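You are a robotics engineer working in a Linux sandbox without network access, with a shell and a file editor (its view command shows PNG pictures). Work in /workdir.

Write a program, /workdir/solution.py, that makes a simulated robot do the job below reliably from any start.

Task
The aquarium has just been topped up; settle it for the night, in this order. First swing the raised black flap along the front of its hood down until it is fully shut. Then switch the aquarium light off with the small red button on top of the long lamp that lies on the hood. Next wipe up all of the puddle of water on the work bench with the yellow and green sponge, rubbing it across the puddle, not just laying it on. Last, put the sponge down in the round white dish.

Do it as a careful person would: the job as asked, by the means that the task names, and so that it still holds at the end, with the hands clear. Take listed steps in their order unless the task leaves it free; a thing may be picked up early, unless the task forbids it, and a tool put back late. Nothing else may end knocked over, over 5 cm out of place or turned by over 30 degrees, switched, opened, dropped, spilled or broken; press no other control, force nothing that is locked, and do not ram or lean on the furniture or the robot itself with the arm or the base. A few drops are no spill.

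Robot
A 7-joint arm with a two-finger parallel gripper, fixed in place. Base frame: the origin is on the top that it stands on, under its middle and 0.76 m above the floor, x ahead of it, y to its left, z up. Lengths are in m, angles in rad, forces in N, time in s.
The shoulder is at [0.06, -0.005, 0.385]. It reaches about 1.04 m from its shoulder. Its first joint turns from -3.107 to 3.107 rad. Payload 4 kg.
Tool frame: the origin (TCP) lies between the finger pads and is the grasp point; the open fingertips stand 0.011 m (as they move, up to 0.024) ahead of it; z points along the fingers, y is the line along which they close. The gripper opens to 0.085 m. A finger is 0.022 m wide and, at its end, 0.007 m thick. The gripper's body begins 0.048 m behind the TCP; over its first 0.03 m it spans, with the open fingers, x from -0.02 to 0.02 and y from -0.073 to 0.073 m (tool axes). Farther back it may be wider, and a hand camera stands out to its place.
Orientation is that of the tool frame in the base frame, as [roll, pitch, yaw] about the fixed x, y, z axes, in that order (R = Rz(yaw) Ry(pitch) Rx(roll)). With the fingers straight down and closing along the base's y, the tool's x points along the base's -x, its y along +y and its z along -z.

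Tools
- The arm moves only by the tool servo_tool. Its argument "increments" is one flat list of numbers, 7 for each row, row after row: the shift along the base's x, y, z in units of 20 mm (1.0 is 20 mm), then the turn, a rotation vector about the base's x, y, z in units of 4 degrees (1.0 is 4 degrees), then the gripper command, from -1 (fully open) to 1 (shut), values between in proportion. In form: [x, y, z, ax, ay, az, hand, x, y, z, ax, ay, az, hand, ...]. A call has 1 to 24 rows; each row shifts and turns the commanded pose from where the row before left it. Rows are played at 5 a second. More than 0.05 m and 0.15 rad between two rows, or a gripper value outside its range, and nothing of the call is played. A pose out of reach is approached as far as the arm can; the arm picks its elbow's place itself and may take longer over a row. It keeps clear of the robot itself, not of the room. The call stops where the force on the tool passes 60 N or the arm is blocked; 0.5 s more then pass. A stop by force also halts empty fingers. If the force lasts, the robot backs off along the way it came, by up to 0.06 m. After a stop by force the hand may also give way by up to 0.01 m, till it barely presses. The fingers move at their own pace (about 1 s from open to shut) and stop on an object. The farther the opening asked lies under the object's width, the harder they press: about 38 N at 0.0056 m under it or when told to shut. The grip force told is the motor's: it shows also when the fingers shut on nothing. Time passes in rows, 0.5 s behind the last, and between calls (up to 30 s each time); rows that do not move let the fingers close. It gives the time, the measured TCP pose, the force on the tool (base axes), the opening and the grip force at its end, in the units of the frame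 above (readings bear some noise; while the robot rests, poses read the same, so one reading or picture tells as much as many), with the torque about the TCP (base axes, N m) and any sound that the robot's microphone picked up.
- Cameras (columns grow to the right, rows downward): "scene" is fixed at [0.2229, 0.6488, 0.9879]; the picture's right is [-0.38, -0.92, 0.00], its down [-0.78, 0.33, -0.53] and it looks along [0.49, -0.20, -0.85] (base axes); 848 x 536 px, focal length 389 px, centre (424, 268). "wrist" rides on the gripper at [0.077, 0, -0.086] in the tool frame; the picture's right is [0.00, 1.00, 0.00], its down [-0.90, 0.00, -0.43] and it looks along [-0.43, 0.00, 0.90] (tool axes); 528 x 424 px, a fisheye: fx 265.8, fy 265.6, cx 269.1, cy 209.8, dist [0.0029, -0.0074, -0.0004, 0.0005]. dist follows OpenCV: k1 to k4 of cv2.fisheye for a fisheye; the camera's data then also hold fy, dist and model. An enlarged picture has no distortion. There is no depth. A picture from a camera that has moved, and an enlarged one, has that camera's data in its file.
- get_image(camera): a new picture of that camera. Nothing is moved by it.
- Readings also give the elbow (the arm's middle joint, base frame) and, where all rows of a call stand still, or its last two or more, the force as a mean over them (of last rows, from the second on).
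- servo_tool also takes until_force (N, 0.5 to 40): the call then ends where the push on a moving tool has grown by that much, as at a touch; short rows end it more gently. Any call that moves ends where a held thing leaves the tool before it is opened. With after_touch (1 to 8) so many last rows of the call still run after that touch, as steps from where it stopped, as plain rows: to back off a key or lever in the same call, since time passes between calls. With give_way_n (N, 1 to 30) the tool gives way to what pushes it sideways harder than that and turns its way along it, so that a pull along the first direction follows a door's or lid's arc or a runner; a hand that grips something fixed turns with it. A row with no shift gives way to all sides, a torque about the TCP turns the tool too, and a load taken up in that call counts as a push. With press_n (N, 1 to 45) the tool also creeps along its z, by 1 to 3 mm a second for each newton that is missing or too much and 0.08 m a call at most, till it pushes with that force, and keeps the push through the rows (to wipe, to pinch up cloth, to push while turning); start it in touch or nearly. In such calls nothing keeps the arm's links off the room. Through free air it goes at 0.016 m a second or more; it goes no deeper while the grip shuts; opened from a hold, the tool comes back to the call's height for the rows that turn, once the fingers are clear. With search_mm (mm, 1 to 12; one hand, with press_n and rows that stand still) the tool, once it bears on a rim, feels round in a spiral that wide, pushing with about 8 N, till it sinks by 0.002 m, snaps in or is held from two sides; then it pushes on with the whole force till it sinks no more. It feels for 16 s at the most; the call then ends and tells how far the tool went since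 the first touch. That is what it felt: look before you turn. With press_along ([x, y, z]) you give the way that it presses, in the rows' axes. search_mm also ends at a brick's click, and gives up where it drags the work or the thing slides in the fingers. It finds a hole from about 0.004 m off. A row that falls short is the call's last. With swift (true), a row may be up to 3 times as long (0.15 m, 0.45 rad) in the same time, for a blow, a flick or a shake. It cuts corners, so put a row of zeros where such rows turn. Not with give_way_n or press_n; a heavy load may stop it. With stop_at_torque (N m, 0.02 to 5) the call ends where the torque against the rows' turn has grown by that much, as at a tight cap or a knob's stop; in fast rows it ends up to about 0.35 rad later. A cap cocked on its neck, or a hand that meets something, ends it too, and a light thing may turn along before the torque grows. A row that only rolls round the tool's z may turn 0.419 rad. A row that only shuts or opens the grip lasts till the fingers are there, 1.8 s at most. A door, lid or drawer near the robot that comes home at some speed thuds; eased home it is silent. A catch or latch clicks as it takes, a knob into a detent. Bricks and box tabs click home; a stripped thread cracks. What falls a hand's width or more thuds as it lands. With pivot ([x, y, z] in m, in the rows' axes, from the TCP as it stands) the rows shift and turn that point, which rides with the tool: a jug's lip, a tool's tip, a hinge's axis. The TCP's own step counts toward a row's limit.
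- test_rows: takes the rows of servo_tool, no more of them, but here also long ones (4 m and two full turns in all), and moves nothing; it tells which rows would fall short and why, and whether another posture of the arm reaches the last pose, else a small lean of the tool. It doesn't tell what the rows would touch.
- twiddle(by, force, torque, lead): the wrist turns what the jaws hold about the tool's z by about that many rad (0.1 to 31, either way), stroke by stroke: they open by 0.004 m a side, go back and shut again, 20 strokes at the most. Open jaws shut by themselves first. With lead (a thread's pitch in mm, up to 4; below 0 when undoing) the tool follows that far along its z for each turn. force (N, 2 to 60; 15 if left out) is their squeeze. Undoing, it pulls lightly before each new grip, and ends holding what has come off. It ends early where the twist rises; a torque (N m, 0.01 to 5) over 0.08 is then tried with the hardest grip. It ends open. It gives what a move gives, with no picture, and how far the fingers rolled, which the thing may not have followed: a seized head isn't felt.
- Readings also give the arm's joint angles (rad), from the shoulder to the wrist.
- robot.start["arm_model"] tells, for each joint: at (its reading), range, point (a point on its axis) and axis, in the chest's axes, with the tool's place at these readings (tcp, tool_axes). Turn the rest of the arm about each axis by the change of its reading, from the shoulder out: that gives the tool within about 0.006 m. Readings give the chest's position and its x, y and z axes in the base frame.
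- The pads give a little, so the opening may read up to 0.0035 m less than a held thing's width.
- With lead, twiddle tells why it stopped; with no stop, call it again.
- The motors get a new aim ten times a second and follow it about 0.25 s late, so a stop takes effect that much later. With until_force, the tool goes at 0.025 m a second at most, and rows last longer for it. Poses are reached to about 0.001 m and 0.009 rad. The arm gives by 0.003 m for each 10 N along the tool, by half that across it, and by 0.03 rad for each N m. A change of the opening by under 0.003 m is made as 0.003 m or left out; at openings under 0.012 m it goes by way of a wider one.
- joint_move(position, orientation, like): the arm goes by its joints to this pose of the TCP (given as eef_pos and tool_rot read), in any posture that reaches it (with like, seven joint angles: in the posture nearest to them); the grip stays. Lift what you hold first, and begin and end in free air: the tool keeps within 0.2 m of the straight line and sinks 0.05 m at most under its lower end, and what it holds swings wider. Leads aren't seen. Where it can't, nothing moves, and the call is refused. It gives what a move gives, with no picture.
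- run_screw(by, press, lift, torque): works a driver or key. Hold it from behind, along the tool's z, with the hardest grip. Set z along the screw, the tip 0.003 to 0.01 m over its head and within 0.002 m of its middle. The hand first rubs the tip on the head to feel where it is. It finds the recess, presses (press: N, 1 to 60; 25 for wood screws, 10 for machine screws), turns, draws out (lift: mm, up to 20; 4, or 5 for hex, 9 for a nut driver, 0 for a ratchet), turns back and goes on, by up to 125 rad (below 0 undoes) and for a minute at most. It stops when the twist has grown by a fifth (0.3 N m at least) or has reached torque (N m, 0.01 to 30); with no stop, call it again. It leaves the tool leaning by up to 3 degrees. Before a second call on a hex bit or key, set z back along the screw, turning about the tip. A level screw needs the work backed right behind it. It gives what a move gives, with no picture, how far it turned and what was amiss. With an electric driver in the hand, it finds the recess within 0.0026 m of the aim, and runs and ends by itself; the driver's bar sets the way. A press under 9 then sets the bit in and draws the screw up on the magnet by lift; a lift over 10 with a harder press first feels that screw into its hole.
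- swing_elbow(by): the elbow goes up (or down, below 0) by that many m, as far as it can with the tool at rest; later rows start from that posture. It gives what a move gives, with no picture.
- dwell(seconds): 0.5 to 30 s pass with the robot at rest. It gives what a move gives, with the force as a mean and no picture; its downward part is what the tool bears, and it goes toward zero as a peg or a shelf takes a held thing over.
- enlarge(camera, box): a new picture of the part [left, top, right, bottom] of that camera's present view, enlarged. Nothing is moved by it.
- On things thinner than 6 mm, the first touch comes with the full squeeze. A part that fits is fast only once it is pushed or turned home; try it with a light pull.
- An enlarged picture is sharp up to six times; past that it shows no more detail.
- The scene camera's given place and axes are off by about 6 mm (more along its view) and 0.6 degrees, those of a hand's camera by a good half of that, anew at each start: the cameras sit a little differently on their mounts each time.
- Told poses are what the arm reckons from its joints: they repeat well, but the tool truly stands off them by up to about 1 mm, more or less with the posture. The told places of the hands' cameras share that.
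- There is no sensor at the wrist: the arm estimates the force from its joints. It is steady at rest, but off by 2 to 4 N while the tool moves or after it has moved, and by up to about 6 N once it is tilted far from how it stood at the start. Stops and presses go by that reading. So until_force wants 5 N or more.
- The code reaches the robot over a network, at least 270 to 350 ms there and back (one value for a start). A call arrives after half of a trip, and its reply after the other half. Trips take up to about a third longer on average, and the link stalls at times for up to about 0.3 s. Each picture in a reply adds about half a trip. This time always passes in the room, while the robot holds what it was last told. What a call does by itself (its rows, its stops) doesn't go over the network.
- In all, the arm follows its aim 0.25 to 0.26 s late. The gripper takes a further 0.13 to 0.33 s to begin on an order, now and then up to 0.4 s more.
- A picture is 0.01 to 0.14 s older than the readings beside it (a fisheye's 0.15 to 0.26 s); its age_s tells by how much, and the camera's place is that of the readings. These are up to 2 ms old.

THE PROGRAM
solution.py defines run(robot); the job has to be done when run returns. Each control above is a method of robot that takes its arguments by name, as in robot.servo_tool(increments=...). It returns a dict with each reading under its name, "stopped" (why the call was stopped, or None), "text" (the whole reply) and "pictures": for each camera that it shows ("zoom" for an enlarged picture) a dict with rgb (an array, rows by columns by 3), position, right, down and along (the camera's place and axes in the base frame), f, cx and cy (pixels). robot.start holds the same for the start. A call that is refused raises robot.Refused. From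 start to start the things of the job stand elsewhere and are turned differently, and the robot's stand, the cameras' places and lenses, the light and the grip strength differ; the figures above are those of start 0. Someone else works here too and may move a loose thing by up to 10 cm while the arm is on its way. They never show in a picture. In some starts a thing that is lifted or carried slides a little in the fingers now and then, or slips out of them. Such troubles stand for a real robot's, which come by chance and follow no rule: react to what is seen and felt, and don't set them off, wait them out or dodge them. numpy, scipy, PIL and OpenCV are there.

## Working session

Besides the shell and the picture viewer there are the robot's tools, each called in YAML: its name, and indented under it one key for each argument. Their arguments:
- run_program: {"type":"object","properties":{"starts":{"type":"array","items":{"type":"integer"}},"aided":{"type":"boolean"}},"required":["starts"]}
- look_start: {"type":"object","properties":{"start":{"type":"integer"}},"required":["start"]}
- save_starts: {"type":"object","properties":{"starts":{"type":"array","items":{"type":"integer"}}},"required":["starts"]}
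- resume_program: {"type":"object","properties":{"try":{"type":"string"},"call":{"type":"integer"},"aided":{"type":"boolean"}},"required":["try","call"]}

Start 0 reads:
clock: 0.0
eef_pos: [0.4299, 0.1629, 0.5475]
tool_rot: [-3.14, 0.0, 3.141]
ft_force: [0.0, 0.0, 0.0]
moment: [0.0, 0.0, 0.0]
finger_gap: 0.0851
grip_force: 0.1
joint angles: [0.044, 0.274, -0.55, 1.124, 0.147, 1.78, 2.595]
elbow: [0.1707, -0.0019, 0.7909]
chest position: [-0.0, 0.0001, 0.3849]
chest axes: [[1.0, 0.0002, 0.0], [-0.0002, 1.0, 0.0], [0.0, 0.0, 1.0]]
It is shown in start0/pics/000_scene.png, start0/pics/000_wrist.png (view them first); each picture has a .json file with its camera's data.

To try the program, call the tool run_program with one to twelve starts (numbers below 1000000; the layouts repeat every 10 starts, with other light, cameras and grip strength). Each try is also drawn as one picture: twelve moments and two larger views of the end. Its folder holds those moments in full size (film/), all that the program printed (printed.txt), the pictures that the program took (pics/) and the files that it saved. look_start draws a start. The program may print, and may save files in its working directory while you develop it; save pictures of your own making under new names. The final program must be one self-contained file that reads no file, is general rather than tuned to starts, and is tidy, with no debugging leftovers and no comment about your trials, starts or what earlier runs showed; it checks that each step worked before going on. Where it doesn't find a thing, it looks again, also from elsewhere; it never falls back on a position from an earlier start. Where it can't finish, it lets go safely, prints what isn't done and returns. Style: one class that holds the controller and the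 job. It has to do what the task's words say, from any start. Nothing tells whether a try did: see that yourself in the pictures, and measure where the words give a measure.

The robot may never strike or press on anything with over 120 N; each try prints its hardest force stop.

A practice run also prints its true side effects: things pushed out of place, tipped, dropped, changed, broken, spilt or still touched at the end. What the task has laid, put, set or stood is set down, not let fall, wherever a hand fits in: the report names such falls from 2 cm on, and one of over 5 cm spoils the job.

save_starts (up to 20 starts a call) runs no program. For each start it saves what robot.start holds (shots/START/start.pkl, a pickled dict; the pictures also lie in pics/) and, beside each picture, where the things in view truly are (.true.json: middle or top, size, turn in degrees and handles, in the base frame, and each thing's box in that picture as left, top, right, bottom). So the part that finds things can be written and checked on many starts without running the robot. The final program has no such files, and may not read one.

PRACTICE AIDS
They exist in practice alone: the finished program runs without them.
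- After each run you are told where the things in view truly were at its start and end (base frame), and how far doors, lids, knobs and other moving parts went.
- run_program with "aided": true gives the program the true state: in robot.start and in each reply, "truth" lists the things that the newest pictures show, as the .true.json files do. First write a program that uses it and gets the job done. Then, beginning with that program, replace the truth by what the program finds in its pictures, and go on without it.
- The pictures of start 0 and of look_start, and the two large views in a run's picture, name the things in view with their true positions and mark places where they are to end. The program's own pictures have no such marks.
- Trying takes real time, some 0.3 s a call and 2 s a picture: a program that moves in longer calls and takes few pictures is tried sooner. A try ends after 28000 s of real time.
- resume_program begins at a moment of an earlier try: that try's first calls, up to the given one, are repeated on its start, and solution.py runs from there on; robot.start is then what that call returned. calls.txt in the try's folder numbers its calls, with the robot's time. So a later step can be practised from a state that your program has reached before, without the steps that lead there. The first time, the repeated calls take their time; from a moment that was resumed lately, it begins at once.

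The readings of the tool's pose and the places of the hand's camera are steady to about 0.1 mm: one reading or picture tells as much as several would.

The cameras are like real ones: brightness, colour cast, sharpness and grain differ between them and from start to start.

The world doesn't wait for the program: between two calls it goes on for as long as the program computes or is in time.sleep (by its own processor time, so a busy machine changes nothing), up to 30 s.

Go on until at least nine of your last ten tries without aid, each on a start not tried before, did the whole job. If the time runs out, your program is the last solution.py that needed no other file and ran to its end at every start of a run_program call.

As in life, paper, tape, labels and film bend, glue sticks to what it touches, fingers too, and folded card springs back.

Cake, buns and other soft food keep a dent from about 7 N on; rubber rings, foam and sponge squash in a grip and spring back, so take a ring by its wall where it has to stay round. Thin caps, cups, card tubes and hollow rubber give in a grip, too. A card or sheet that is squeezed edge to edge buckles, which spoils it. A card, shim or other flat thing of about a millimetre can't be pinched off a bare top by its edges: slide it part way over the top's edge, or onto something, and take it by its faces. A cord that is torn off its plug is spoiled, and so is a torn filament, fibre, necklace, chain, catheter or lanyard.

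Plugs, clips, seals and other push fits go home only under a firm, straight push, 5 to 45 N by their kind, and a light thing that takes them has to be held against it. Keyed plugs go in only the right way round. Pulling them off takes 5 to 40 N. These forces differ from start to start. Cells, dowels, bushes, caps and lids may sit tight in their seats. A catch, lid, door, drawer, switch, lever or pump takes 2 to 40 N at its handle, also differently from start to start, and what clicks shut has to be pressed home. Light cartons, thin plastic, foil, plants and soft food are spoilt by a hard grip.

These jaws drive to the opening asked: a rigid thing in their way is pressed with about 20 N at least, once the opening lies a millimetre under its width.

```bash
cd /workdir; ls -laR . | head -50; cat start0/pics/*.json; nproc; python3 -V; python3 -c "import cv2, numpy, scipy; print(cv2.__version__, numpy.__version__, scipy.__version__)"
```

```text
.:
total 16
drwxr-xr-x  4 agent agent 4096 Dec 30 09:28 .
drwxr-xr-x 22 root  root  4096 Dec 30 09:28 ..
drwxr-xr-x  2 agent agent 4096 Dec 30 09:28 pics
drwxr-xr-x  3 agent agent 4096 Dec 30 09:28 start0

./pics:
total 8
drwxr-xr-x 2 agent agent 4096 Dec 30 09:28 .
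drwxr-xr-x 4 agent agent 4096 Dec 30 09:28 ..

./start0:
total 12
drwxr-xr-x 3 agent agent 4096 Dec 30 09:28 .
drwxr-xr-x 4 agent agent 4096 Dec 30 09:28 ..
drwxr-xr-x 2 agent agent 4096 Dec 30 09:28 pics

./start0/pics:
total 1060
drwxr-xr-x 2 agent agent   4096 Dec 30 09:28 .
drwxr-xr-x 3 agent agent   4096 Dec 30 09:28 ..
-rw-r--r-- 1 agent agent    199 Jan  1  1970 000_scene.json
-rw-r--r-- 1 agent agent 743340 Jan  1  1970 000_scene.png
-rw-r--r-- 1 agent agent    274 Jan  1  1970 000_wrist.json
-rw-r--r-- 1 agent agent 319531 Jan  1  1970 000_wrist.png
{"position": [0.2229, 0.6488, 0.9879], "right": [-0.3837, -0.9235, 0.0], "down": [-0.7824, 0.3251, -0.5312], "along": [0.4905, -0.2038, -0.8472], "f": 388.6, "cx": 424.0, "cy": 268.0, "age_s": 0.128}{"position": [0.3534, 0.1638, 0.6333], "right": [-0.0002, 1.0, -0.0018], "down": [0.9026, 0.0009, 0.4305], "along": [0.4305, -0.0015, -0.9026], "f": 265.8, "cx": 269.1, "cy": 209.8, "fy": 265.6, "dist": [0.0029, -0.0074, -0.0004, 0.0005], "model": "fisheye", "age_s": 0.243}2
Python 3.13.15
4.12.0 2.3.5 1.16.1
```

View /workdir/start0/pics/000_scene.png

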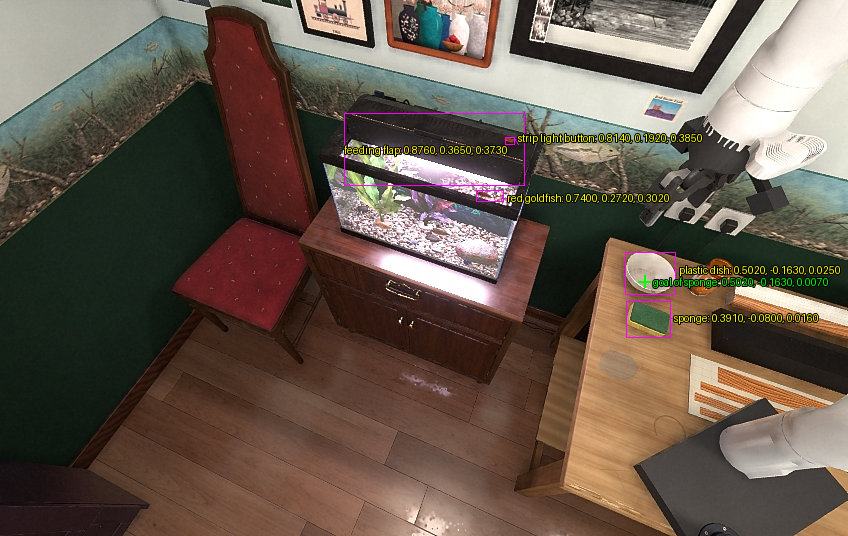

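View /workdir/start0/pics/000_wrist.png

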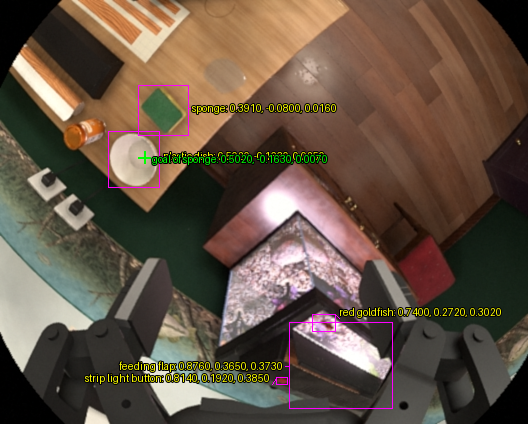

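save_starts:
  starts: [0,1,2,3,4,5,6,7,8,9,10,11,12,13,14,15,16,17,18,19]

```text
shots/0: start.pkl, pics/000_scene.true.json, pics/000_wrist.true.json
shots/1: start.pkl, pics/000_scene.true.json, pics/000_wrist.true.json
shots/2: start.pkl, pics/000_scene.true.json, pics/000_wrist.true.json
shots/3: start.pkl, pics/000_scene.true.json, pics/000_wrist.true.json
shots/4: start.pkl, pics/000_scene.true.json, pics/000_wrist.true.json
shots/5: start.pkl, pics/000_scene.true.json, pics/000_wrist.true.json
shots/6: start.pkl, pics/000_scene.true.json, pics/000_wrist.true.json
shots/7: start.pkl, pics/000_scene.true.json, pics/000_wrist.true.json
shots/8: start.pkl, pics/000_scene.true.json, pics/000_wrist.true.json
shots/9: start.pkl, pics/000_scene.true.json, pics/000_wrist.true.json
shots/10: start.pkl, pics/000_scene.true.json, pics/000_wrist.true.json
shots/11: start.pkl, pics/000_scene.true.json, pics/000_wrist.true.json
shots/12: start.pkl, pics/000_scene.true.json, pics/000_wrist.true.json
shots/13: start.pkl, pics/000_scene.true.json, pics/000_wrist.true.json
shots/14: start.pkl, pics/000_scene.true.json, pics/000_wrist.true.json
shots/15: start.pkl, pics/000_scene.true.json, pics/000_wrist.true.json
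shots/16: start.pkl, pics/000_scene.true.json, pics/000_wrist.true.json
shots/17: start.pkl, pics/000_scene.true.json, pics/000_wrist.true.json
shots/18: start.pkl, pics/000_scene.true.json, pics/000_wrist.true.json
shots/19: start.pkl, pics/000_scene.true.json, pics/000_wrist.true.json
```

```bash
cd /workdir; ls shots/0 shots/0/pics; cat shots/0/pics/*.true.json; python3 -c "
import pickle
d=pickle.load(open('shots/0/start.pkl','rb'))
for k,v in d.items():
    if k=='pictures':
        for c,p in v.items(): print(c,{a:(b.shape if a=='rgb' else b) for a,b in p.items()})
    else: print(k,':',v)
"
```

```text
shots/0:
pics
start.pkl

shots/0/pics:
000_scene.json
000_scene.png
000_scene.true.json
000_wrist.json
000_wrist.png
000_wrist.true.json
{"time_s": 0.0, "things": [{"name": "feeding flap", "centre": [0.876, 0.365, 0.373], "handles": [[0.876, 0.369, 0.414]], "moves": "turns", "axis": [0.71, 0.71, 0.0], "pivot": [0.881, 0.364, 0.333], "now": 85.0, "shut_open": [0.0, 100.0], "box": [344, 113, 524, 185]}, {"name": "strip light button", "centre": [0.814, 0.192, 0.385], "handles": [[0.814, 0.192, 0.388]], "moves": "slides", "axis": [0.0, 0.0, -1.0], "now": -0.0, "shut_open": [0.0, 0.003], "box": [505, 137, 514, 144]}, {"name": "sponge", "centre": [0.391, -0.08, 0.016], "corners": [[0.445, -0.074, 0.003], [0.406, -0.028, 0.003], [0.338, -0.086, 0.017], [0.376, -0.132, 0.003]], "top_z": 0.032, "box": [626, 301, 670, 337]}, {"name": "plastic dish", "centre": [0.502, -0.163, 0.025], "size": [0.132, 0.129, 0.051], "yaw": -135.0, "tilt": 0, "foot_top_z": [0.0, 0.051], "box": [625, 252, 675, 294]}, {"name": "red goldfish", "centre": [0.74, 0.272, 0.302], "size": [0.068, 0.023, 0.03], "yaw": 49.0, "tilt": 0, "foot_top_z": [0.287, 0.317], "box": [476, 190, 503, 201]}]}{"time_s":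 0.0, "things": [{"name": "feeding flap", "centre": [0.876, 0.365, 0.373], "handles": [[0.876, 0.369, 0.414]], "moves": "turns", "axis": [0.71, 0.71, 0.0], "pivot": [0.881, 0.364, 0.333], "now": 85.0, "shut_open": [0.0, 100.0], "box": [289, 322, 392, 408]}, {"name": "strip light button", "centre": [0.814, 0.192, 0.385], "handles": [[0.814, 0.192, 0.388]], "moves": "slides", "axis": [0.0, 0.0, -1.0], "now": -0.0, "shut_open": [0.0, 0.003], "box": [276, 377, 287, 384]}, {"name": "sponge", "centre": [0.391, -0.08, 0.016], "corners": [[0.445, -0.074, 0.003], [0.406, -0.028, 0.003], [0.338, -0.086, 0.017], [0.376, -0.132, 0.003]], "top_z": 0.032, "box": [138, 85, 188, 135]}, {"name": "plastic dish", "centre": [0.502, -0.163, 0.025], "size": [0.132, 0.129, 0.051], "yaw": -135.0, "tilt": 0, "foot_top_z": [0.0, 0.051], "box": [108, 131, 159, 187]}, {"name": "red goldfish", "centre": [0.74, 0.272, 0.302], "size": [0.068, 0.023, 0.03], "yaw": 49.0, "tilt": 0, "foot_top_z": [0.287, 0.317], "box": [312, 314, 335, 331]}]}stopped : None
text : clock: 0.0
eef_pos: [0.4299, 0.1629, 0.5475]
tool_rot: [-3.14, 0.0, 3.141]
ft_force: [0.0, 0.0, 0.0]
moment: [0.0, 0.0, 0.0]
finger_gap: 0.0851
grip_force: 0.1
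joint angles: [0.044, 0.274, -0.55, 1.124, 0.147, 1.78, 2.595]
elbow: [0.1707, -0.0019, 0.7909]
chest position: [-0.0, 0.0001, 0.3849]
chest axes: [[1.0, 0.0002, 0.0], [-0.0002, 1.0, 0.0], [0.0, 0.0, 1.0]]
clock : 0.0
eef_pos : [0.4299, 0.1629, 0.5475]
tool_rot : [-3.14, 0.0, 3.141]
ft_force : [0.0, 0.0, 0.0]
moment : [0.0, 0.0, 0.0]
finger_gap : 0.0851
grip_force : 0.1
joint angles : [0.044, 0.274, -0.55, 1.124, 0.147, 1.78, 2.595]
elbow : [0.1707, -0.0019, 0.7909]
chest position : [-0.0, 0.0001, 0.3849]
chest axes : [[1.0, 0.0002, 0.0], [-0.0002, 1.0, 0.0], [0.0, 0.0, 1.0]]
scene {'position': array([0.2229, 0.6488, 0.9879]), 'right': array([-0.3837, -0.9235,  0.    ]), 'down': array([-0.7824,  0.3251, -0.5312]), 'along': array([ 0.4905, -0.2038, -0.8472]), 'f': 388.6, 'cx': 424.0, 'cy': 268.0, 'age_s': 0.128, 'rgb': (536, 848, 3)}
wrist {'position': array([0.3534, 0.1638, 0.6333]), 'right': array([-2.0e-04,  1.0e+00, -1.8e-03]), 'down': array([9.026e-01, 9.000e-04, 4.305e-01]), 'along': array([ 0.4305, -0.0015, -0.9026]), 'f': 265.8, 'cx': 269.1, 'cy': 209.8, 'fy': 265.6, 'dist': array([ 0.0029, -0.0074, -0.0004,  0.0005]), 'model': 'fisheye', 'age_s': 0.243, 'rgb': (424, 528, 3)}
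arm_model : {'at': [0.04294, 0.27349, -0.54943, 1.12469, 0.14591, 1.78093, 2.59548], 'range': [[-3.05433, 3.05433], [-2.19911, 2.19911], [-3.05433, 3.05433], [0.03491, 2.53073], [-3.05433, 3.05433], [-2.04204, 2.04204], [-3.05433, 3.05433]], 'point': [[0.06, 0.0, -0.1283], [0.0602, -0.0054, 0.0], [0.1173, -0.0093, 0.2026], [0.1706, -0.0016, 0.4061], [0.3415, 0.1095, 0.4502], [0.43, 0.1634, 0.4722], [0.4298, 0.1633, 0.3047]], 'axis': [[0.0, 0.0, 1.0], [-0.0429, 0.9991, 0.0], [-0.2698, -0.0116, -0.9628], [-0.5389, 0.8305, 0.141], [-0.8363, -0.5075, -0.2076], [-0.5185, 0.8551, -0.0013], [0.0003, 0.0017, 1.0]], 'slides': [False, False, False, False, False, False, False], 'tcp': [0.4298, 0.163, 0.1627], 'tool_axes': [[-1.0, 0.0009, 0.0003], [0.0009, 1.0, -0.0017], [-0.0003, -0.0017, -1.0]]}
```

```bash
cd /workdir; mkdir -p v; python3 -c "
import pickle,cv2,numpy as np
ims=[];ws=[]
for s in range(10):
    d=pickle.load(open(f'shots/{s}/start.pkl','rb'))
    a=d['pictures']['scene']['rgb'][...,::-1].copy(); cv2.putText(a,str(s),(10,30),0,1,(0,255,255),2); ims.append(a)
    a=d['pictures']['wrist']['rgb'][...,::-1].copy(); cv2.putText(a,str(s),(10,30),0,1,(0,255,255),2); ws.append(a)
    print(s,d['eef_pos'],d['tool_rot'],d['pictures']['scene']['position'],d['pictures']['scene']['f'],a.shape,ims[-1].shape)
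for k in range(3):
    l=ims[4*k:4*k+4]
    while len(l)<4:l.append(np.zeros_like(l[0]))
    cv2.imwrite(f'v/sc{k}.png',np.vstack([np.hstack(l[:2]),np.hstack(l[2:])]))
ws+= [np.zeros_like(ws[0])]*2
cv2.imwrite('v/w.png',np.vstack([np.hstack(ws[i*4:i*4+4]) for i in range(3)]))
"
```

```text
0 [0.4299, 0.1629, 0.5475] [-3.14, 0.0, 3.141] [0.2229 0.6488 0.9879] 388.6 (424, 528, 3) (536, 848, 3)
1 [0.3831, 0.206, 0.5476] [-3.141, 0.0, -3.142] [0.2219 0.6465 0.8286] 344.0 (424, 528, 3) (536, 848, 3)
2 [0.3394, -0.1623, 0.5873] [-3.141, 0.002, 3.142] [ 0.0516 -0.4972  0.988 ] 406.8 (424, 528, 3) (536, 848, 3)
3 [0.1926, 0.3226, 0.5476] [-3.142, -0.002, -3.141] [0.0536 0.6494 0.9883] 434.5 (424, 528, 3) (536, 848, 3)
4 [0.372, 0.0553, 0.5476] [-3.142, 0.0, -3.141] [ 0.0538 -0.4999  0.9884] 327.5 (424, 528, 3) (536, 848, 3)
5 [0.3767, 0.0055, 0.5475] [3.141, 0.001, -3.138] [0.2232 0.6461 0.8298] 403.5 (424, 528, 3) (536, 848, 3)
6 [0.3534, 0.128, 0.5847] [3.14, 0.002, -3.141] [0.2229 0.6469 0.8288] 361.9 (424, 528, 3) (536, 848, 3)
7 [0.3538, -0.1282, 0.5897] [3.141, 0.0, 3.141] [0.2228 0.6463 0.8293] 428.1 (424, 528, 3) (536, 848, 3)
8 [0.2904, -0.2381, 0.5478] [3.141, -0.002, -3.141] [ 0.0524 -0.497   0.8283] 332.6 (424, 528, 3) (536, 848, 3)
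9 [0.2647, 0.2674, 0.619] [-3.141, 0.0, 3.142] [0.3988 0.4993 0.9871] 336.7 (424, 528, 3) (536, 848, 3)
```

View /workdir/v/sc0.png

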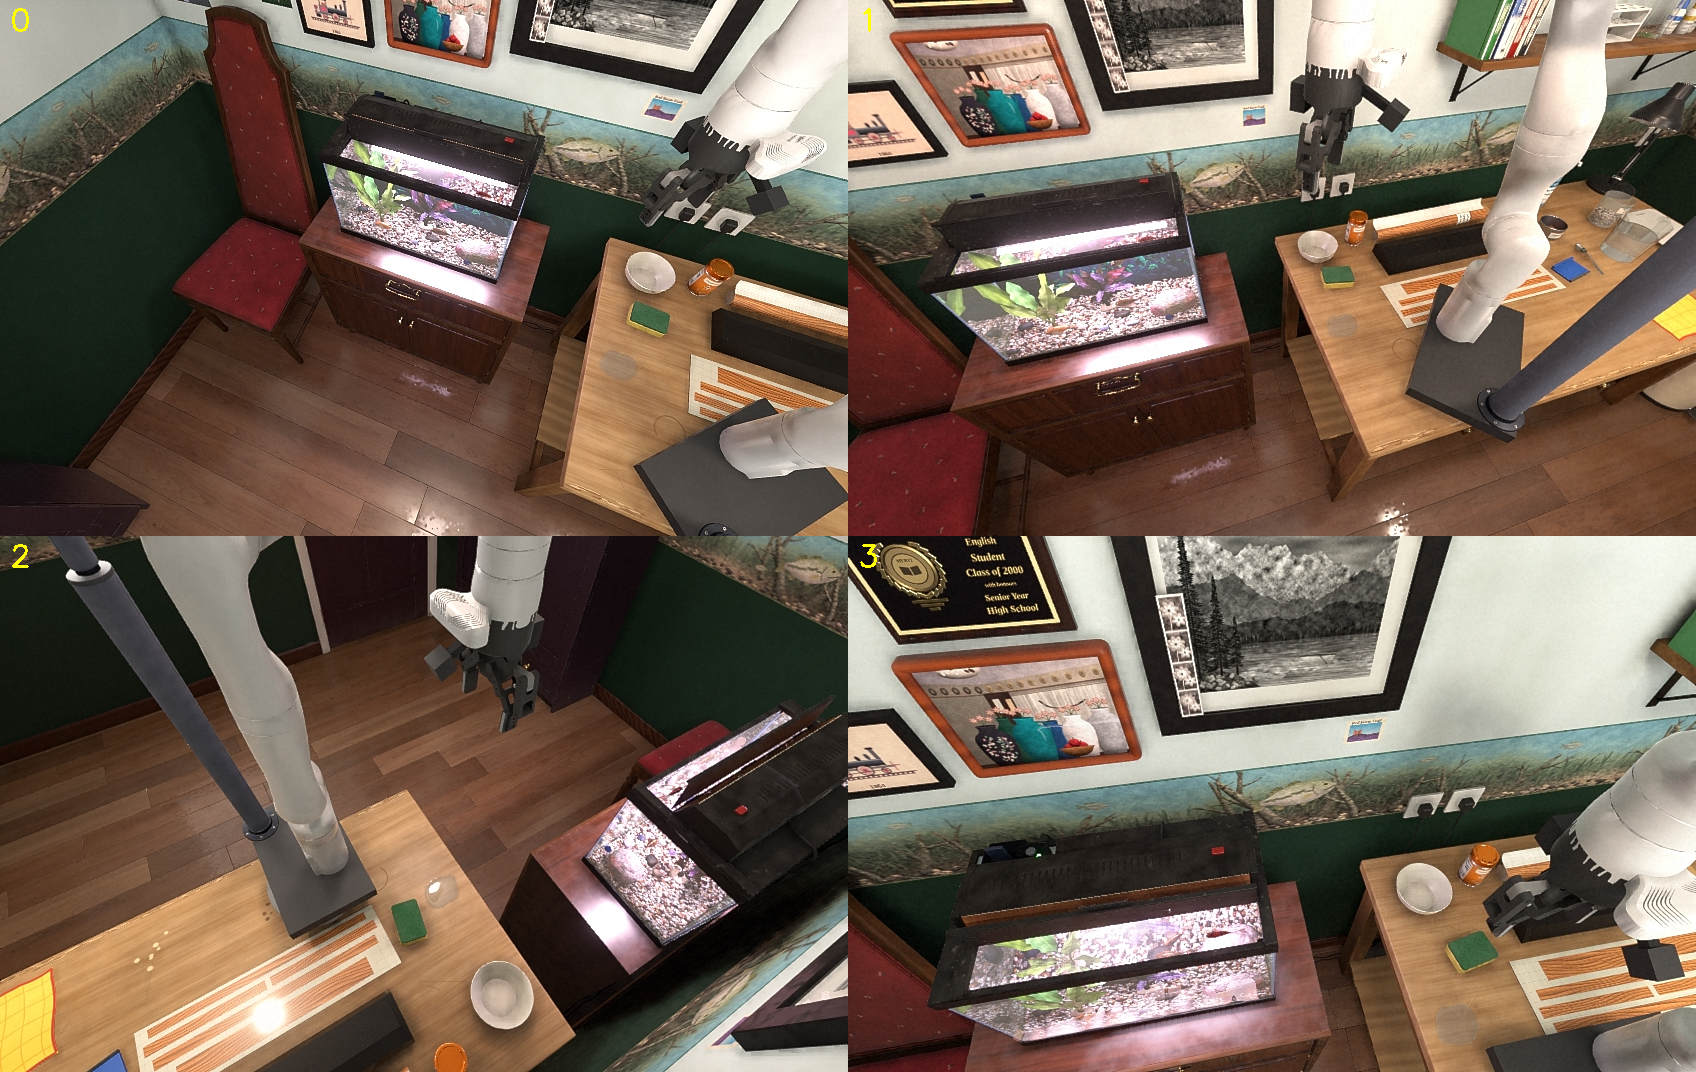

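View /workdir/v/sc1.png

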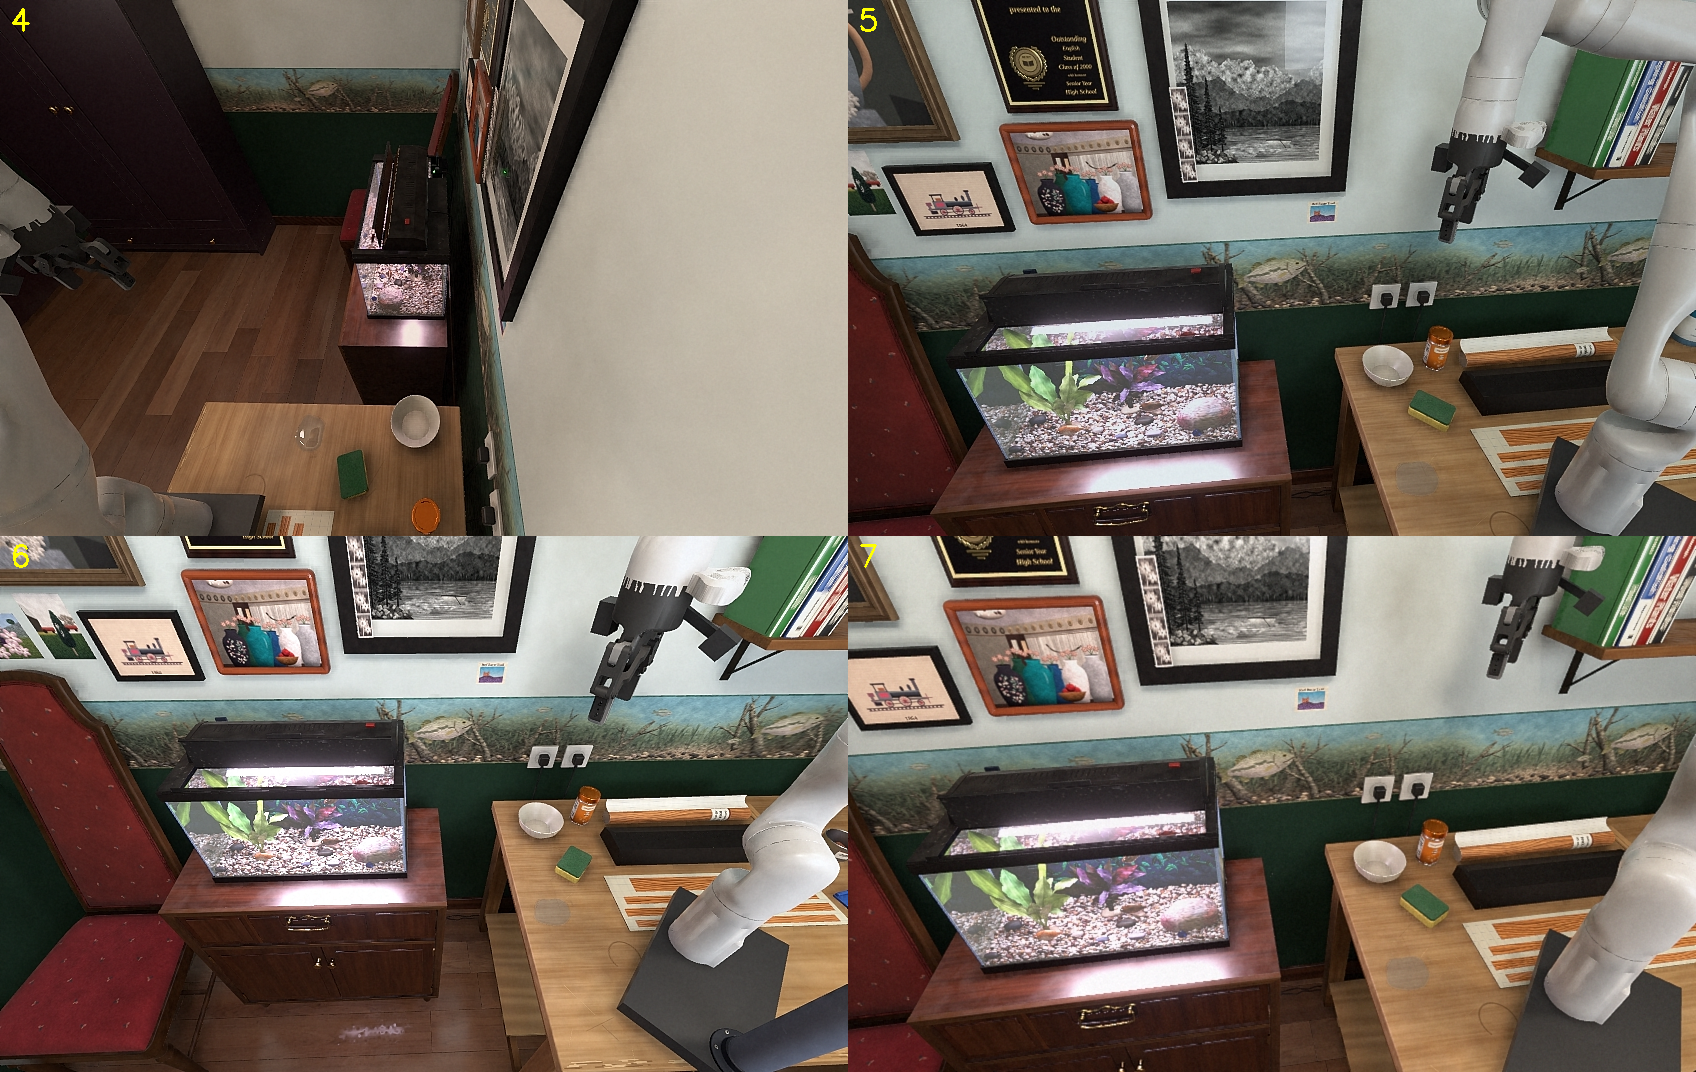

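View /workdir/v/sc2.png

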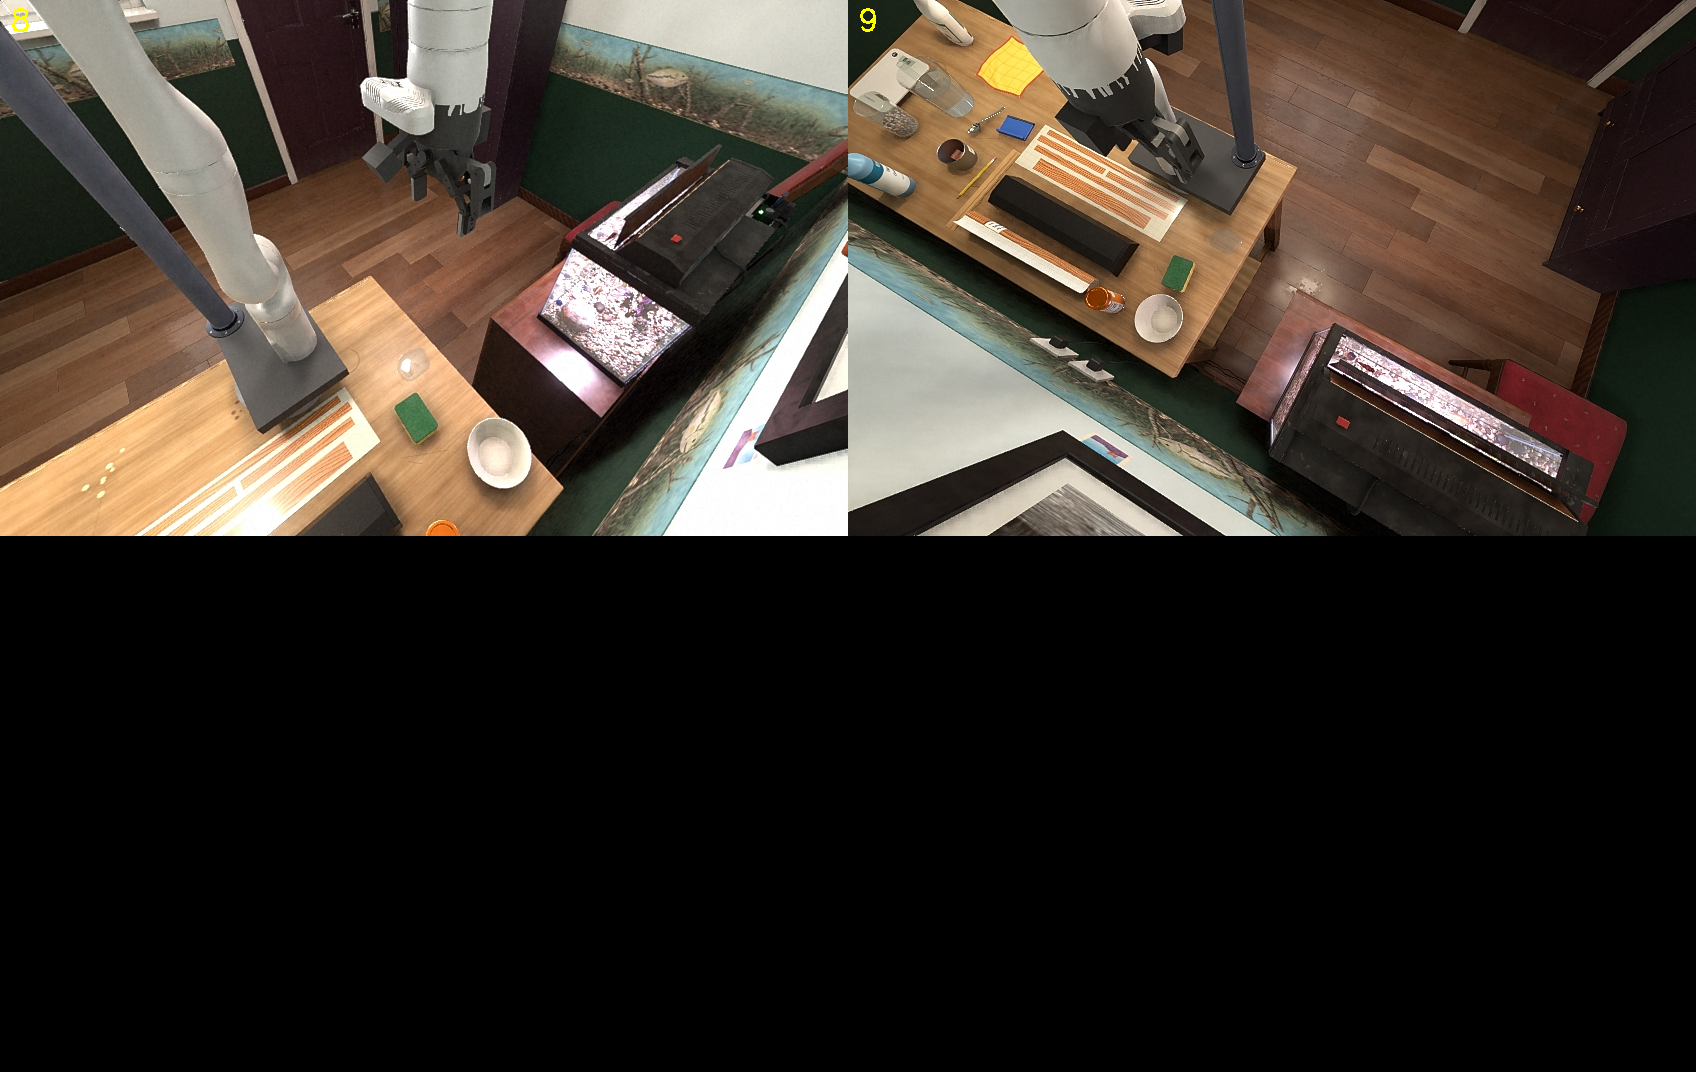

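View /workdir/v/w.png

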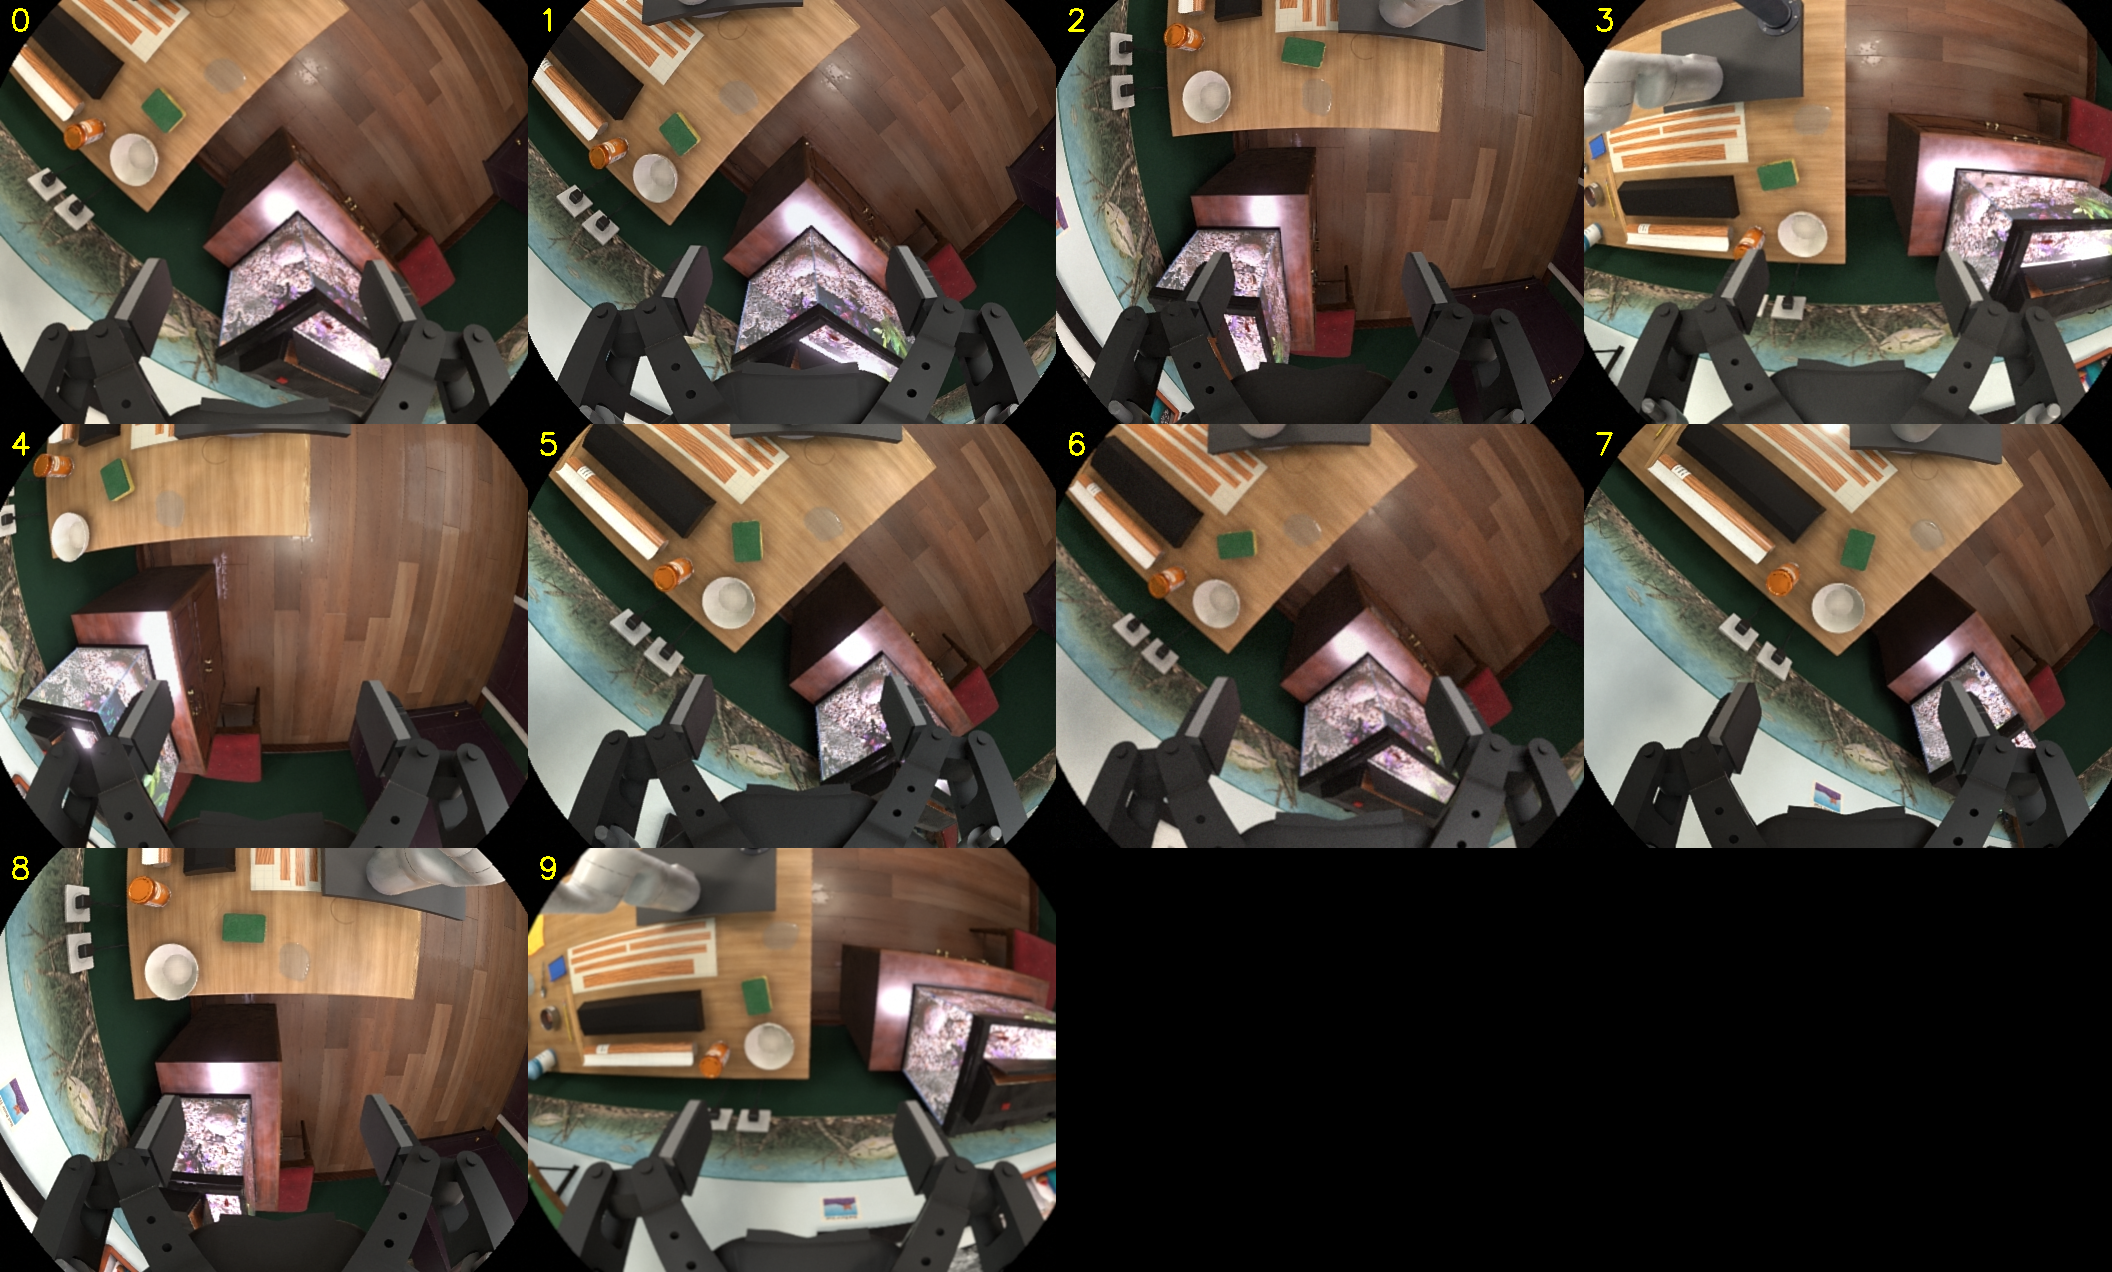

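```bash
cd /workdir; python3 -c "
import json,pickle,numpy as np
np.set_printoptions(precision=3,suppress=True,linewidth=200)
for s in range(20):
    T={}
    for c in ('wrist','scene'):
        for t in json.load(open(f'shots/{s}/pics/000_{c}.true.json'))['things']: T[t['name']]=t
    f=T['feeding flap'];b=T['strip light button'];sp=T['sponge'];d=T['plastic dish']
    a=np.array(f['axis']);a/=np.linalg.norm(a);n=np.array([-a[1],a[0],0]);R=np.array([a,n,[0,0,1]]);B=np.array(b['centre'])
    L=lambda p:R@(np.array(p)-B)
    print(s,'ax',f['axis'],'now',f['now'],'btn',B,'piv',L(f['pivot']),'hand',L(f['handles'][0]),'base',L([0,0,0]),'sp',L(sp['centre']),'dish',L(d['centre']), d['size'], sorted(T) if len(T)!=5 else '')
    if s<10:
        c=np.array(sp['corners']); print('    sp',sp['centre'],np.linalg.norm((c-np.roll(c,1,0))[:,:2],axis=1),sp['top_z'],'dish',d['centre'],'reach',np.linalg.norm(B-[0,0,.385]))
        p=pickle.load(open(f'shots/{s}/start.pkl','rb')); w=p['pictures']['wrist']; print('    q',p['joint angles'],w['position']-np.array(p['eef_pos']),w['along'],w['f'])
"
```

```text
0 ax [0.71, 0.71, 0.0] now 85.0 btn [0.814 0.192 0.385] piv [ 0.169  0.074 -0.052] hand [0.169 0.081 0.029] base [-0.711  0.44  -0.385] sp [-0.491  0.107 -0.369] dish [-0.472 -0.03  -0.36 ] [0.132, 0.129, 0.051] 
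    sp [0.391, -0.08, 0.016] [0.09  0.06  0.089 0.06 ] 0.032 dish [0.502, -0.163, 0.025] reach 0.8363372525482767
    q [0.044, 0.274, -0.55, 1.124, 0.147, 1.78, 2.595] [-0.077  0.001  0.086] [ 0.43  -0.002 -0.903] 265.8
1 ax [0.71, 0.71, 0.0] now 85.0 btn [0.814 0.192 0.385] piv [ 0.168  0.074 -0.052] hand [0.168 0.081 0.029] base [-0.711  0.44  -0.385] sp [-0.491  0.098 -0.369] dish [-0.472 -0.03  -0.36 ] [0.132, 0.129, 0.051] 
    sp [0.397, -0.086, 0.016] [0.09  0.06  0.089 0.06 ] 0.032 dish [0.502, -0.163, 0.025] reach 0.8363372525482767
    q [0.358, 0.19, -0.272, 1.201, 0.052, 1.758, 2.525] [-0.076  0.001  0.086] [ 0.431  0.    -0.902] 265.8
2 ax [1.0, 0.0, 0.0] now 85.0 btn [ 0.711 -0.44   0.385] piv [ 0.169  0.074 -0.052] hand [0.169 0.081 0.029] base [-0.711  0.44  -0.385] sp [-0.552  0.23  -0.369] dish [-0.46  -0.012 -0.36 ] [0.132, 0.129, 0.051] ['feeding flap', 'plastic dish', 'sponge', 'strip light button']
    sp [0.159, -0.21, 0.016] [0.06 0.09 0.06 0.09] 0.032 dish [0.251, -0.452, 0.025] reach 0.8361345585490412
    q [-0.188, 0.045, 0.372, 1.232, -0.017, 1.868, -2.587] [-0.078 -0.     0.085] [ 0.431  0.    -0.903] 265.8
3 ax [0.0, 1.0, 0.0] now 85.0 btn [0.44  0.661 0.385] piv [ 0.169  0.074 -0.052] hand [0.169 0.081 0.029] base [-0.661  0.44  -0.385] sp [-0.529  0.128 -0.369] dish [-0.471 -0.03  -0.36 ] [0.132, 0.129, 0.051] 
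    sp [0.312, 0.132, 0.016] [0.06  0.089 0.06  0.089] 0.032 dish [0.47, 0.19, 0.025] reach 0.7940535246442774
    q [1.241, 0.091, 0.075, 1.309, -0.009, 1.742, 1.974] [-0.077 -0.001  0.086] [ 0.429 -0.    -0.903] 265.8
4 ax [1.0, 0.0, 0.0] now 85.0 btn [ 0.711 -0.44   0.385] piv [ 0.169  0.074 -0.052] hand [0.169 0.081 0.029] base [-0.711  0.44  -0.385] sp [-0.536  0.126 -0.369] dish [-0.414 -0.029 -0.36 ] [0.132, 0.129, 0.051] ['feeding flap', 'plastic dish', 'sponge', 'strip light button']
    sp [0.175, -0.314, 0.016] [0.06 0.09 0.06 0.09] 0.032 dish [0.297, -0.469, 0.025] reach 0.8361345585490412
    q [-0.979, 0.391, -1.73, 1.363, 0.4, 1.824, 2.484] [-0.076  0.001  0.086] [ 0.431  0.001 -0.903] 265.8
5 ax [0.71, 0.71, 0.0] now 85.0 btn [0.814 0.192 0.385] piv [ 0.169  0.074 -0.052] hand [0.169 0.081 0.029] base [-0.711  0.44  -0.385] sp [-0.538  0.108 -0.369] dish [-0.472 -0.03  -0.36 ] [0.132, 0.129, 0.051] 
    sp [0.357, -0.112, 0.016] [0.09 0.06 0.09 0.06] 0.032 dish [0.502, -0.163, 0.025] reach 0.8363372525482767
    q [1.878, -0.419, 1.253, 1.419, 0.414, 1.836, 2.606] [-0.077 -0.001  0.085] [ 0.433  0.001 -0.901] 265.8
6 ax [0.71, 0.71, 0.0] now 85.0 btn [0.814 0.192 0.385] piv [ 0.168  0.074 -0.052] hand [0.168 0.081 0.029] base [-0.711  0.44  -0.385] sp [-0.535  0.127 -0.369] dish [-0.477 -0.023 -0.36 ] [0.132, 0.129, 0.051] ['feeding flap', 'plastic dish', 'sponge', 'strip light button']
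    sp [0.346, -0.097, 0.016] [0.06  0.089 0.06  0.09 ] 0.032 dish [0.493, -0.162, 0.025] reach 0.8363372525482767
    q [0.44, 0.04, 0.035, 1.244, -0.002, 1.854, 2.737] [-0.076  0.     0.085] [ 0.433  0.003 -0.901] 265.8
7 ax [0.71, 0.71, 0.0] now 85.0 btn [0.814 0.192 0.385] piv [ 0.169  0.074 -0.052] hand [0.169 0.081 0.029] base [-0.711  0.44  -0.385] sp [-0.538  0.107 -0.369] dish [-0.472 -0.03  -0.36 ] [0.132, 0.129, 0.051] ['book', 'feeding flap', 'plastic dish', 'postcard', 'sponge', 'strip light button']
    sp [0.358, -0.113, 0.016] [0.09  0.059 0.09  0.059] 0.032 dish [0.502, -0.163, 0.025] reach 0.8363372525482767
    q [-0.044, 0.042, 0.4, 1.229, -0.016, 1.874, -2.704] [-0.076  0.001  0.086] [ 0.43   0.    -0.903] 265.8
8 ax [1.0, 0.0, 0.0] now 85.0 btn [ 0.711 -0.44   0.385] piv [ 0.169  0.074 -0.052] hand [0.169 0.081 0.029] base [-0.711  0.44  -0.385] sp [-0.52   0.146 -0.369] dish [-0.43  -0.023 -0.36 ] [0.132, 0.129, 0.051] 
    sp [0.191, -0.294, 0.016] [0.059 0.089 0.059 0.089] 0.032 dish [0.281, -0.463, 0.025] reach 0.8361345585490412
    q [-0.358, 0.042, 0.48, 1.367, -0.019, 1.738, -2.306] [-0.076 -0.001  0.086] [ 0.43   0.001 -0.903] 265.8
9 ax [0.0, 1.0, 0.0] now 85.0 btn [0.44  0.661 0.385] piv [ 0.169  0.074 -0.052] hand [0.169 0.081 0.029] base [-0.661  0.44  -0.385] sp [-0.502  0.104 -0.369] dish [-0.471 -0.03  -0.36 ] [0.132, 0.129, 0.051] 
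    sp [0.336, 0.159, 0.016] [0.09  0.06  0.09  0.061] 0.032 dish [0.47, 0.19, 0.025] reach 0.7940535246442774
    q [0.929, 0.115, 0.017, 1.045, -0.002, 1.981, 2.231] [-0.077 -0.001  0.085] [ 0.429  0.003 -0.903] 265.8
10 ax [0.71, 0.71, 0.0] now 85.0 btn [0.814 0.192 0.385] piv [ 0.169  0.074 -0.052] hand [0.169 0.081 0.029] base [-0.711  0.44  -0.385] sp [-0.491  0.107 -0.369] dish [-0.472 -0.03  -0.36 ] [0.132, 0.129, 0.051] ['book', 'feeding flap', 'plastic dish', 'postcard', 'sponge', 'strip light button']
11 ax [0.71, 0.71, 0.0] now 85.0 btn [0.814 0.192 0.385] piv [ 0.169  0.074 -0.052] hand [0.169 0.081 0.029] base [-0.711  0.44  -0.385] sp [-0.491  0.099 -0.369] dish [-0.472 -0.03  -0.36 ] [0.132, 0.129, 0.051] Traceback (most recent call last):
  File "<string>", line 8, in <module>
    f=T['feeding flap'];b=T['strip light button'];sp=T['sponge'];d=T['plastic dish']
                          ~^^^^^^^^^^^^^^^^^^^^^^
KeyError: 'strip light button'
```

look_start:
  start: 8

```text
clock: 0.0
eef_pos: [0.2904, -0.2381, 0.5478]
tool_rot: [3.141, -0.002, -3.141]
ft_force: [0.0, 0.0, 0.0]
moment: [0.0, 0.0, 0.0]
finger_gap: 0.0853
grip_force: 0.0
joint angles: [-0.358, 0.042, 0.48, 1.367, -0.019, 1.738, -2.306]
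elbow: [0.0769, -0.0129, 0.805]
chest position: [0.0, 0.0, 0.3849]
chest axes: [[1.0, 0.0, 0.0], [0.0, 1.0, 0.0], [0.0, 0.0, 1.0]]
pictures: runs/002_start8/pics/000_scene.png, runs/002_start8/pics/000_wrist.png
```

```bash
cd /workdir; python3 -c "
import pickle,cv2,numpy as np,json
ims=[]
for s in range(10,20):
    d=pickle.load(open(f'shots/{s}/start.pkl','rb'))
    a=d['pictures']['scene']['rgb'][...,::-1].copy(); cv2.putText(a,str(s),(10,40),0,1.5,(0,255,255),3); ims.append(cv2.resize(a,None,fx=.6,fy=.6,interpolation=cv2.INTER_AREA))
    print(s,d['eef_pos'],d['joint angles'],d['pictures']['scene']['position'],d['pictures']['scene']['f'],[t['name'] for t in json.load(open(f'shots/{s}/pics/000_scene.true.json'))['things']])
ims+= [np.zeros_like(ims[0])]*2
cv2.imwrite('v/sc.jpg',np.vstack([np.hstack(ims[i*3:i*3+3]) for i in range(4)]))
cv2.imwrite('v/sc.png',np.vstack([np.hstack(ims[i*3:i*3+3]) for i in range(4)]))
"
```

```text
10 [0.364, -0.0945, 0.5479] [-0.047, 0.012, 0.265, 1.393, -0.002, 1.735, -2.831] [0.2206 0.4955 0.8292] 284.2 ['feeding flap', 'strip light button', 'sponge', 'plastic dish', 'postcard', 'book']
11 [0.4213, 0.1839, 0.5472] [0.154, 0.265, -0.461, 1.124, 0.119, 1.778, 2.566] [0.2235 0.6482 0.9885] 409.7 ['feeding flap', 'strip light button', 'sponge', 'plastic dish', 'red goldfish']
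12 [0.1483, -0.3455, 0.5476] [-0.963, 0.108, 0.426, 1.297, -0.045, 1.745, -1.763] [0.2216 0.6448 0.8306] 437.0 ['feeding flap', 'sponge', 'plastic dish', 'book', 'book', 'postcard', 'book']
13 [0.2312, 0.2967, 0.5477] [1.103, 0.077, 0.066, 1.326, -0.005, 1.74, 2.103] [0.0528 0.6498 0.9877] 334.8 ['feeding flap', 'strip light button', 'sponge', 'plastic dish', 'postcard']
14 [0.3669, -0.0817, 0.548] [-0.187, 0.014, 0.079, 1.391, 0.0, 1.735, -2.878] [ 0.2204 -0.4969  0.9879] 339.4 ['feeding flap', 'strip light button', 'sponge', 'plastic dish']
15 [0.4074, 0.213, 0.5478] [0.309, 0.26, -0.347, 1.119, 0.089, 1.778, 2.513] [0.2226 0.4961 0.8293] 435.7 ['feeding flap', 'strip light button', 'sponge', 'plastic dish', 'red goldfish']
16 [0.2176, 0.3068, 0.5476] [1.152, 0.082, 0.065, 1.319, -0.003, 1.742, 2.054] [0.3984 0.6483 0.9875] 319.7 ['feeding flap', 'strip light button', 'sponge', 'plastic dish']
17 [0.377, -0.0007, 0.5473] [-2.068, -0.518, -1.183, 1.368, -0.518, 1.936, -2.405] [0.2232 0.647  0.829 ] 413.9 ['feeding flap', 'strip light button', 'sponge', 'plastic dish', 'postcard']
18 [0.2068, -0.314, 0.5799] [-0.845, 0.101, 0.346, 1.197, -0.037, 1.848, -1.962] [0.4034 0.6466 0.9895] 302.0 ['feeding flap', 'sponge', 'plastic dish', 'postcard']
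19 [0.2938, 0.2349, 0.5475] [0.836, 0.049, 0.058, 1.354, -0.003, 1.737, 2.363] [0.0532 0.5    0.9879] 385.0 ['feeding flap', 'strip light button', 'sponge', 'plastic dish', 'postcard']
```

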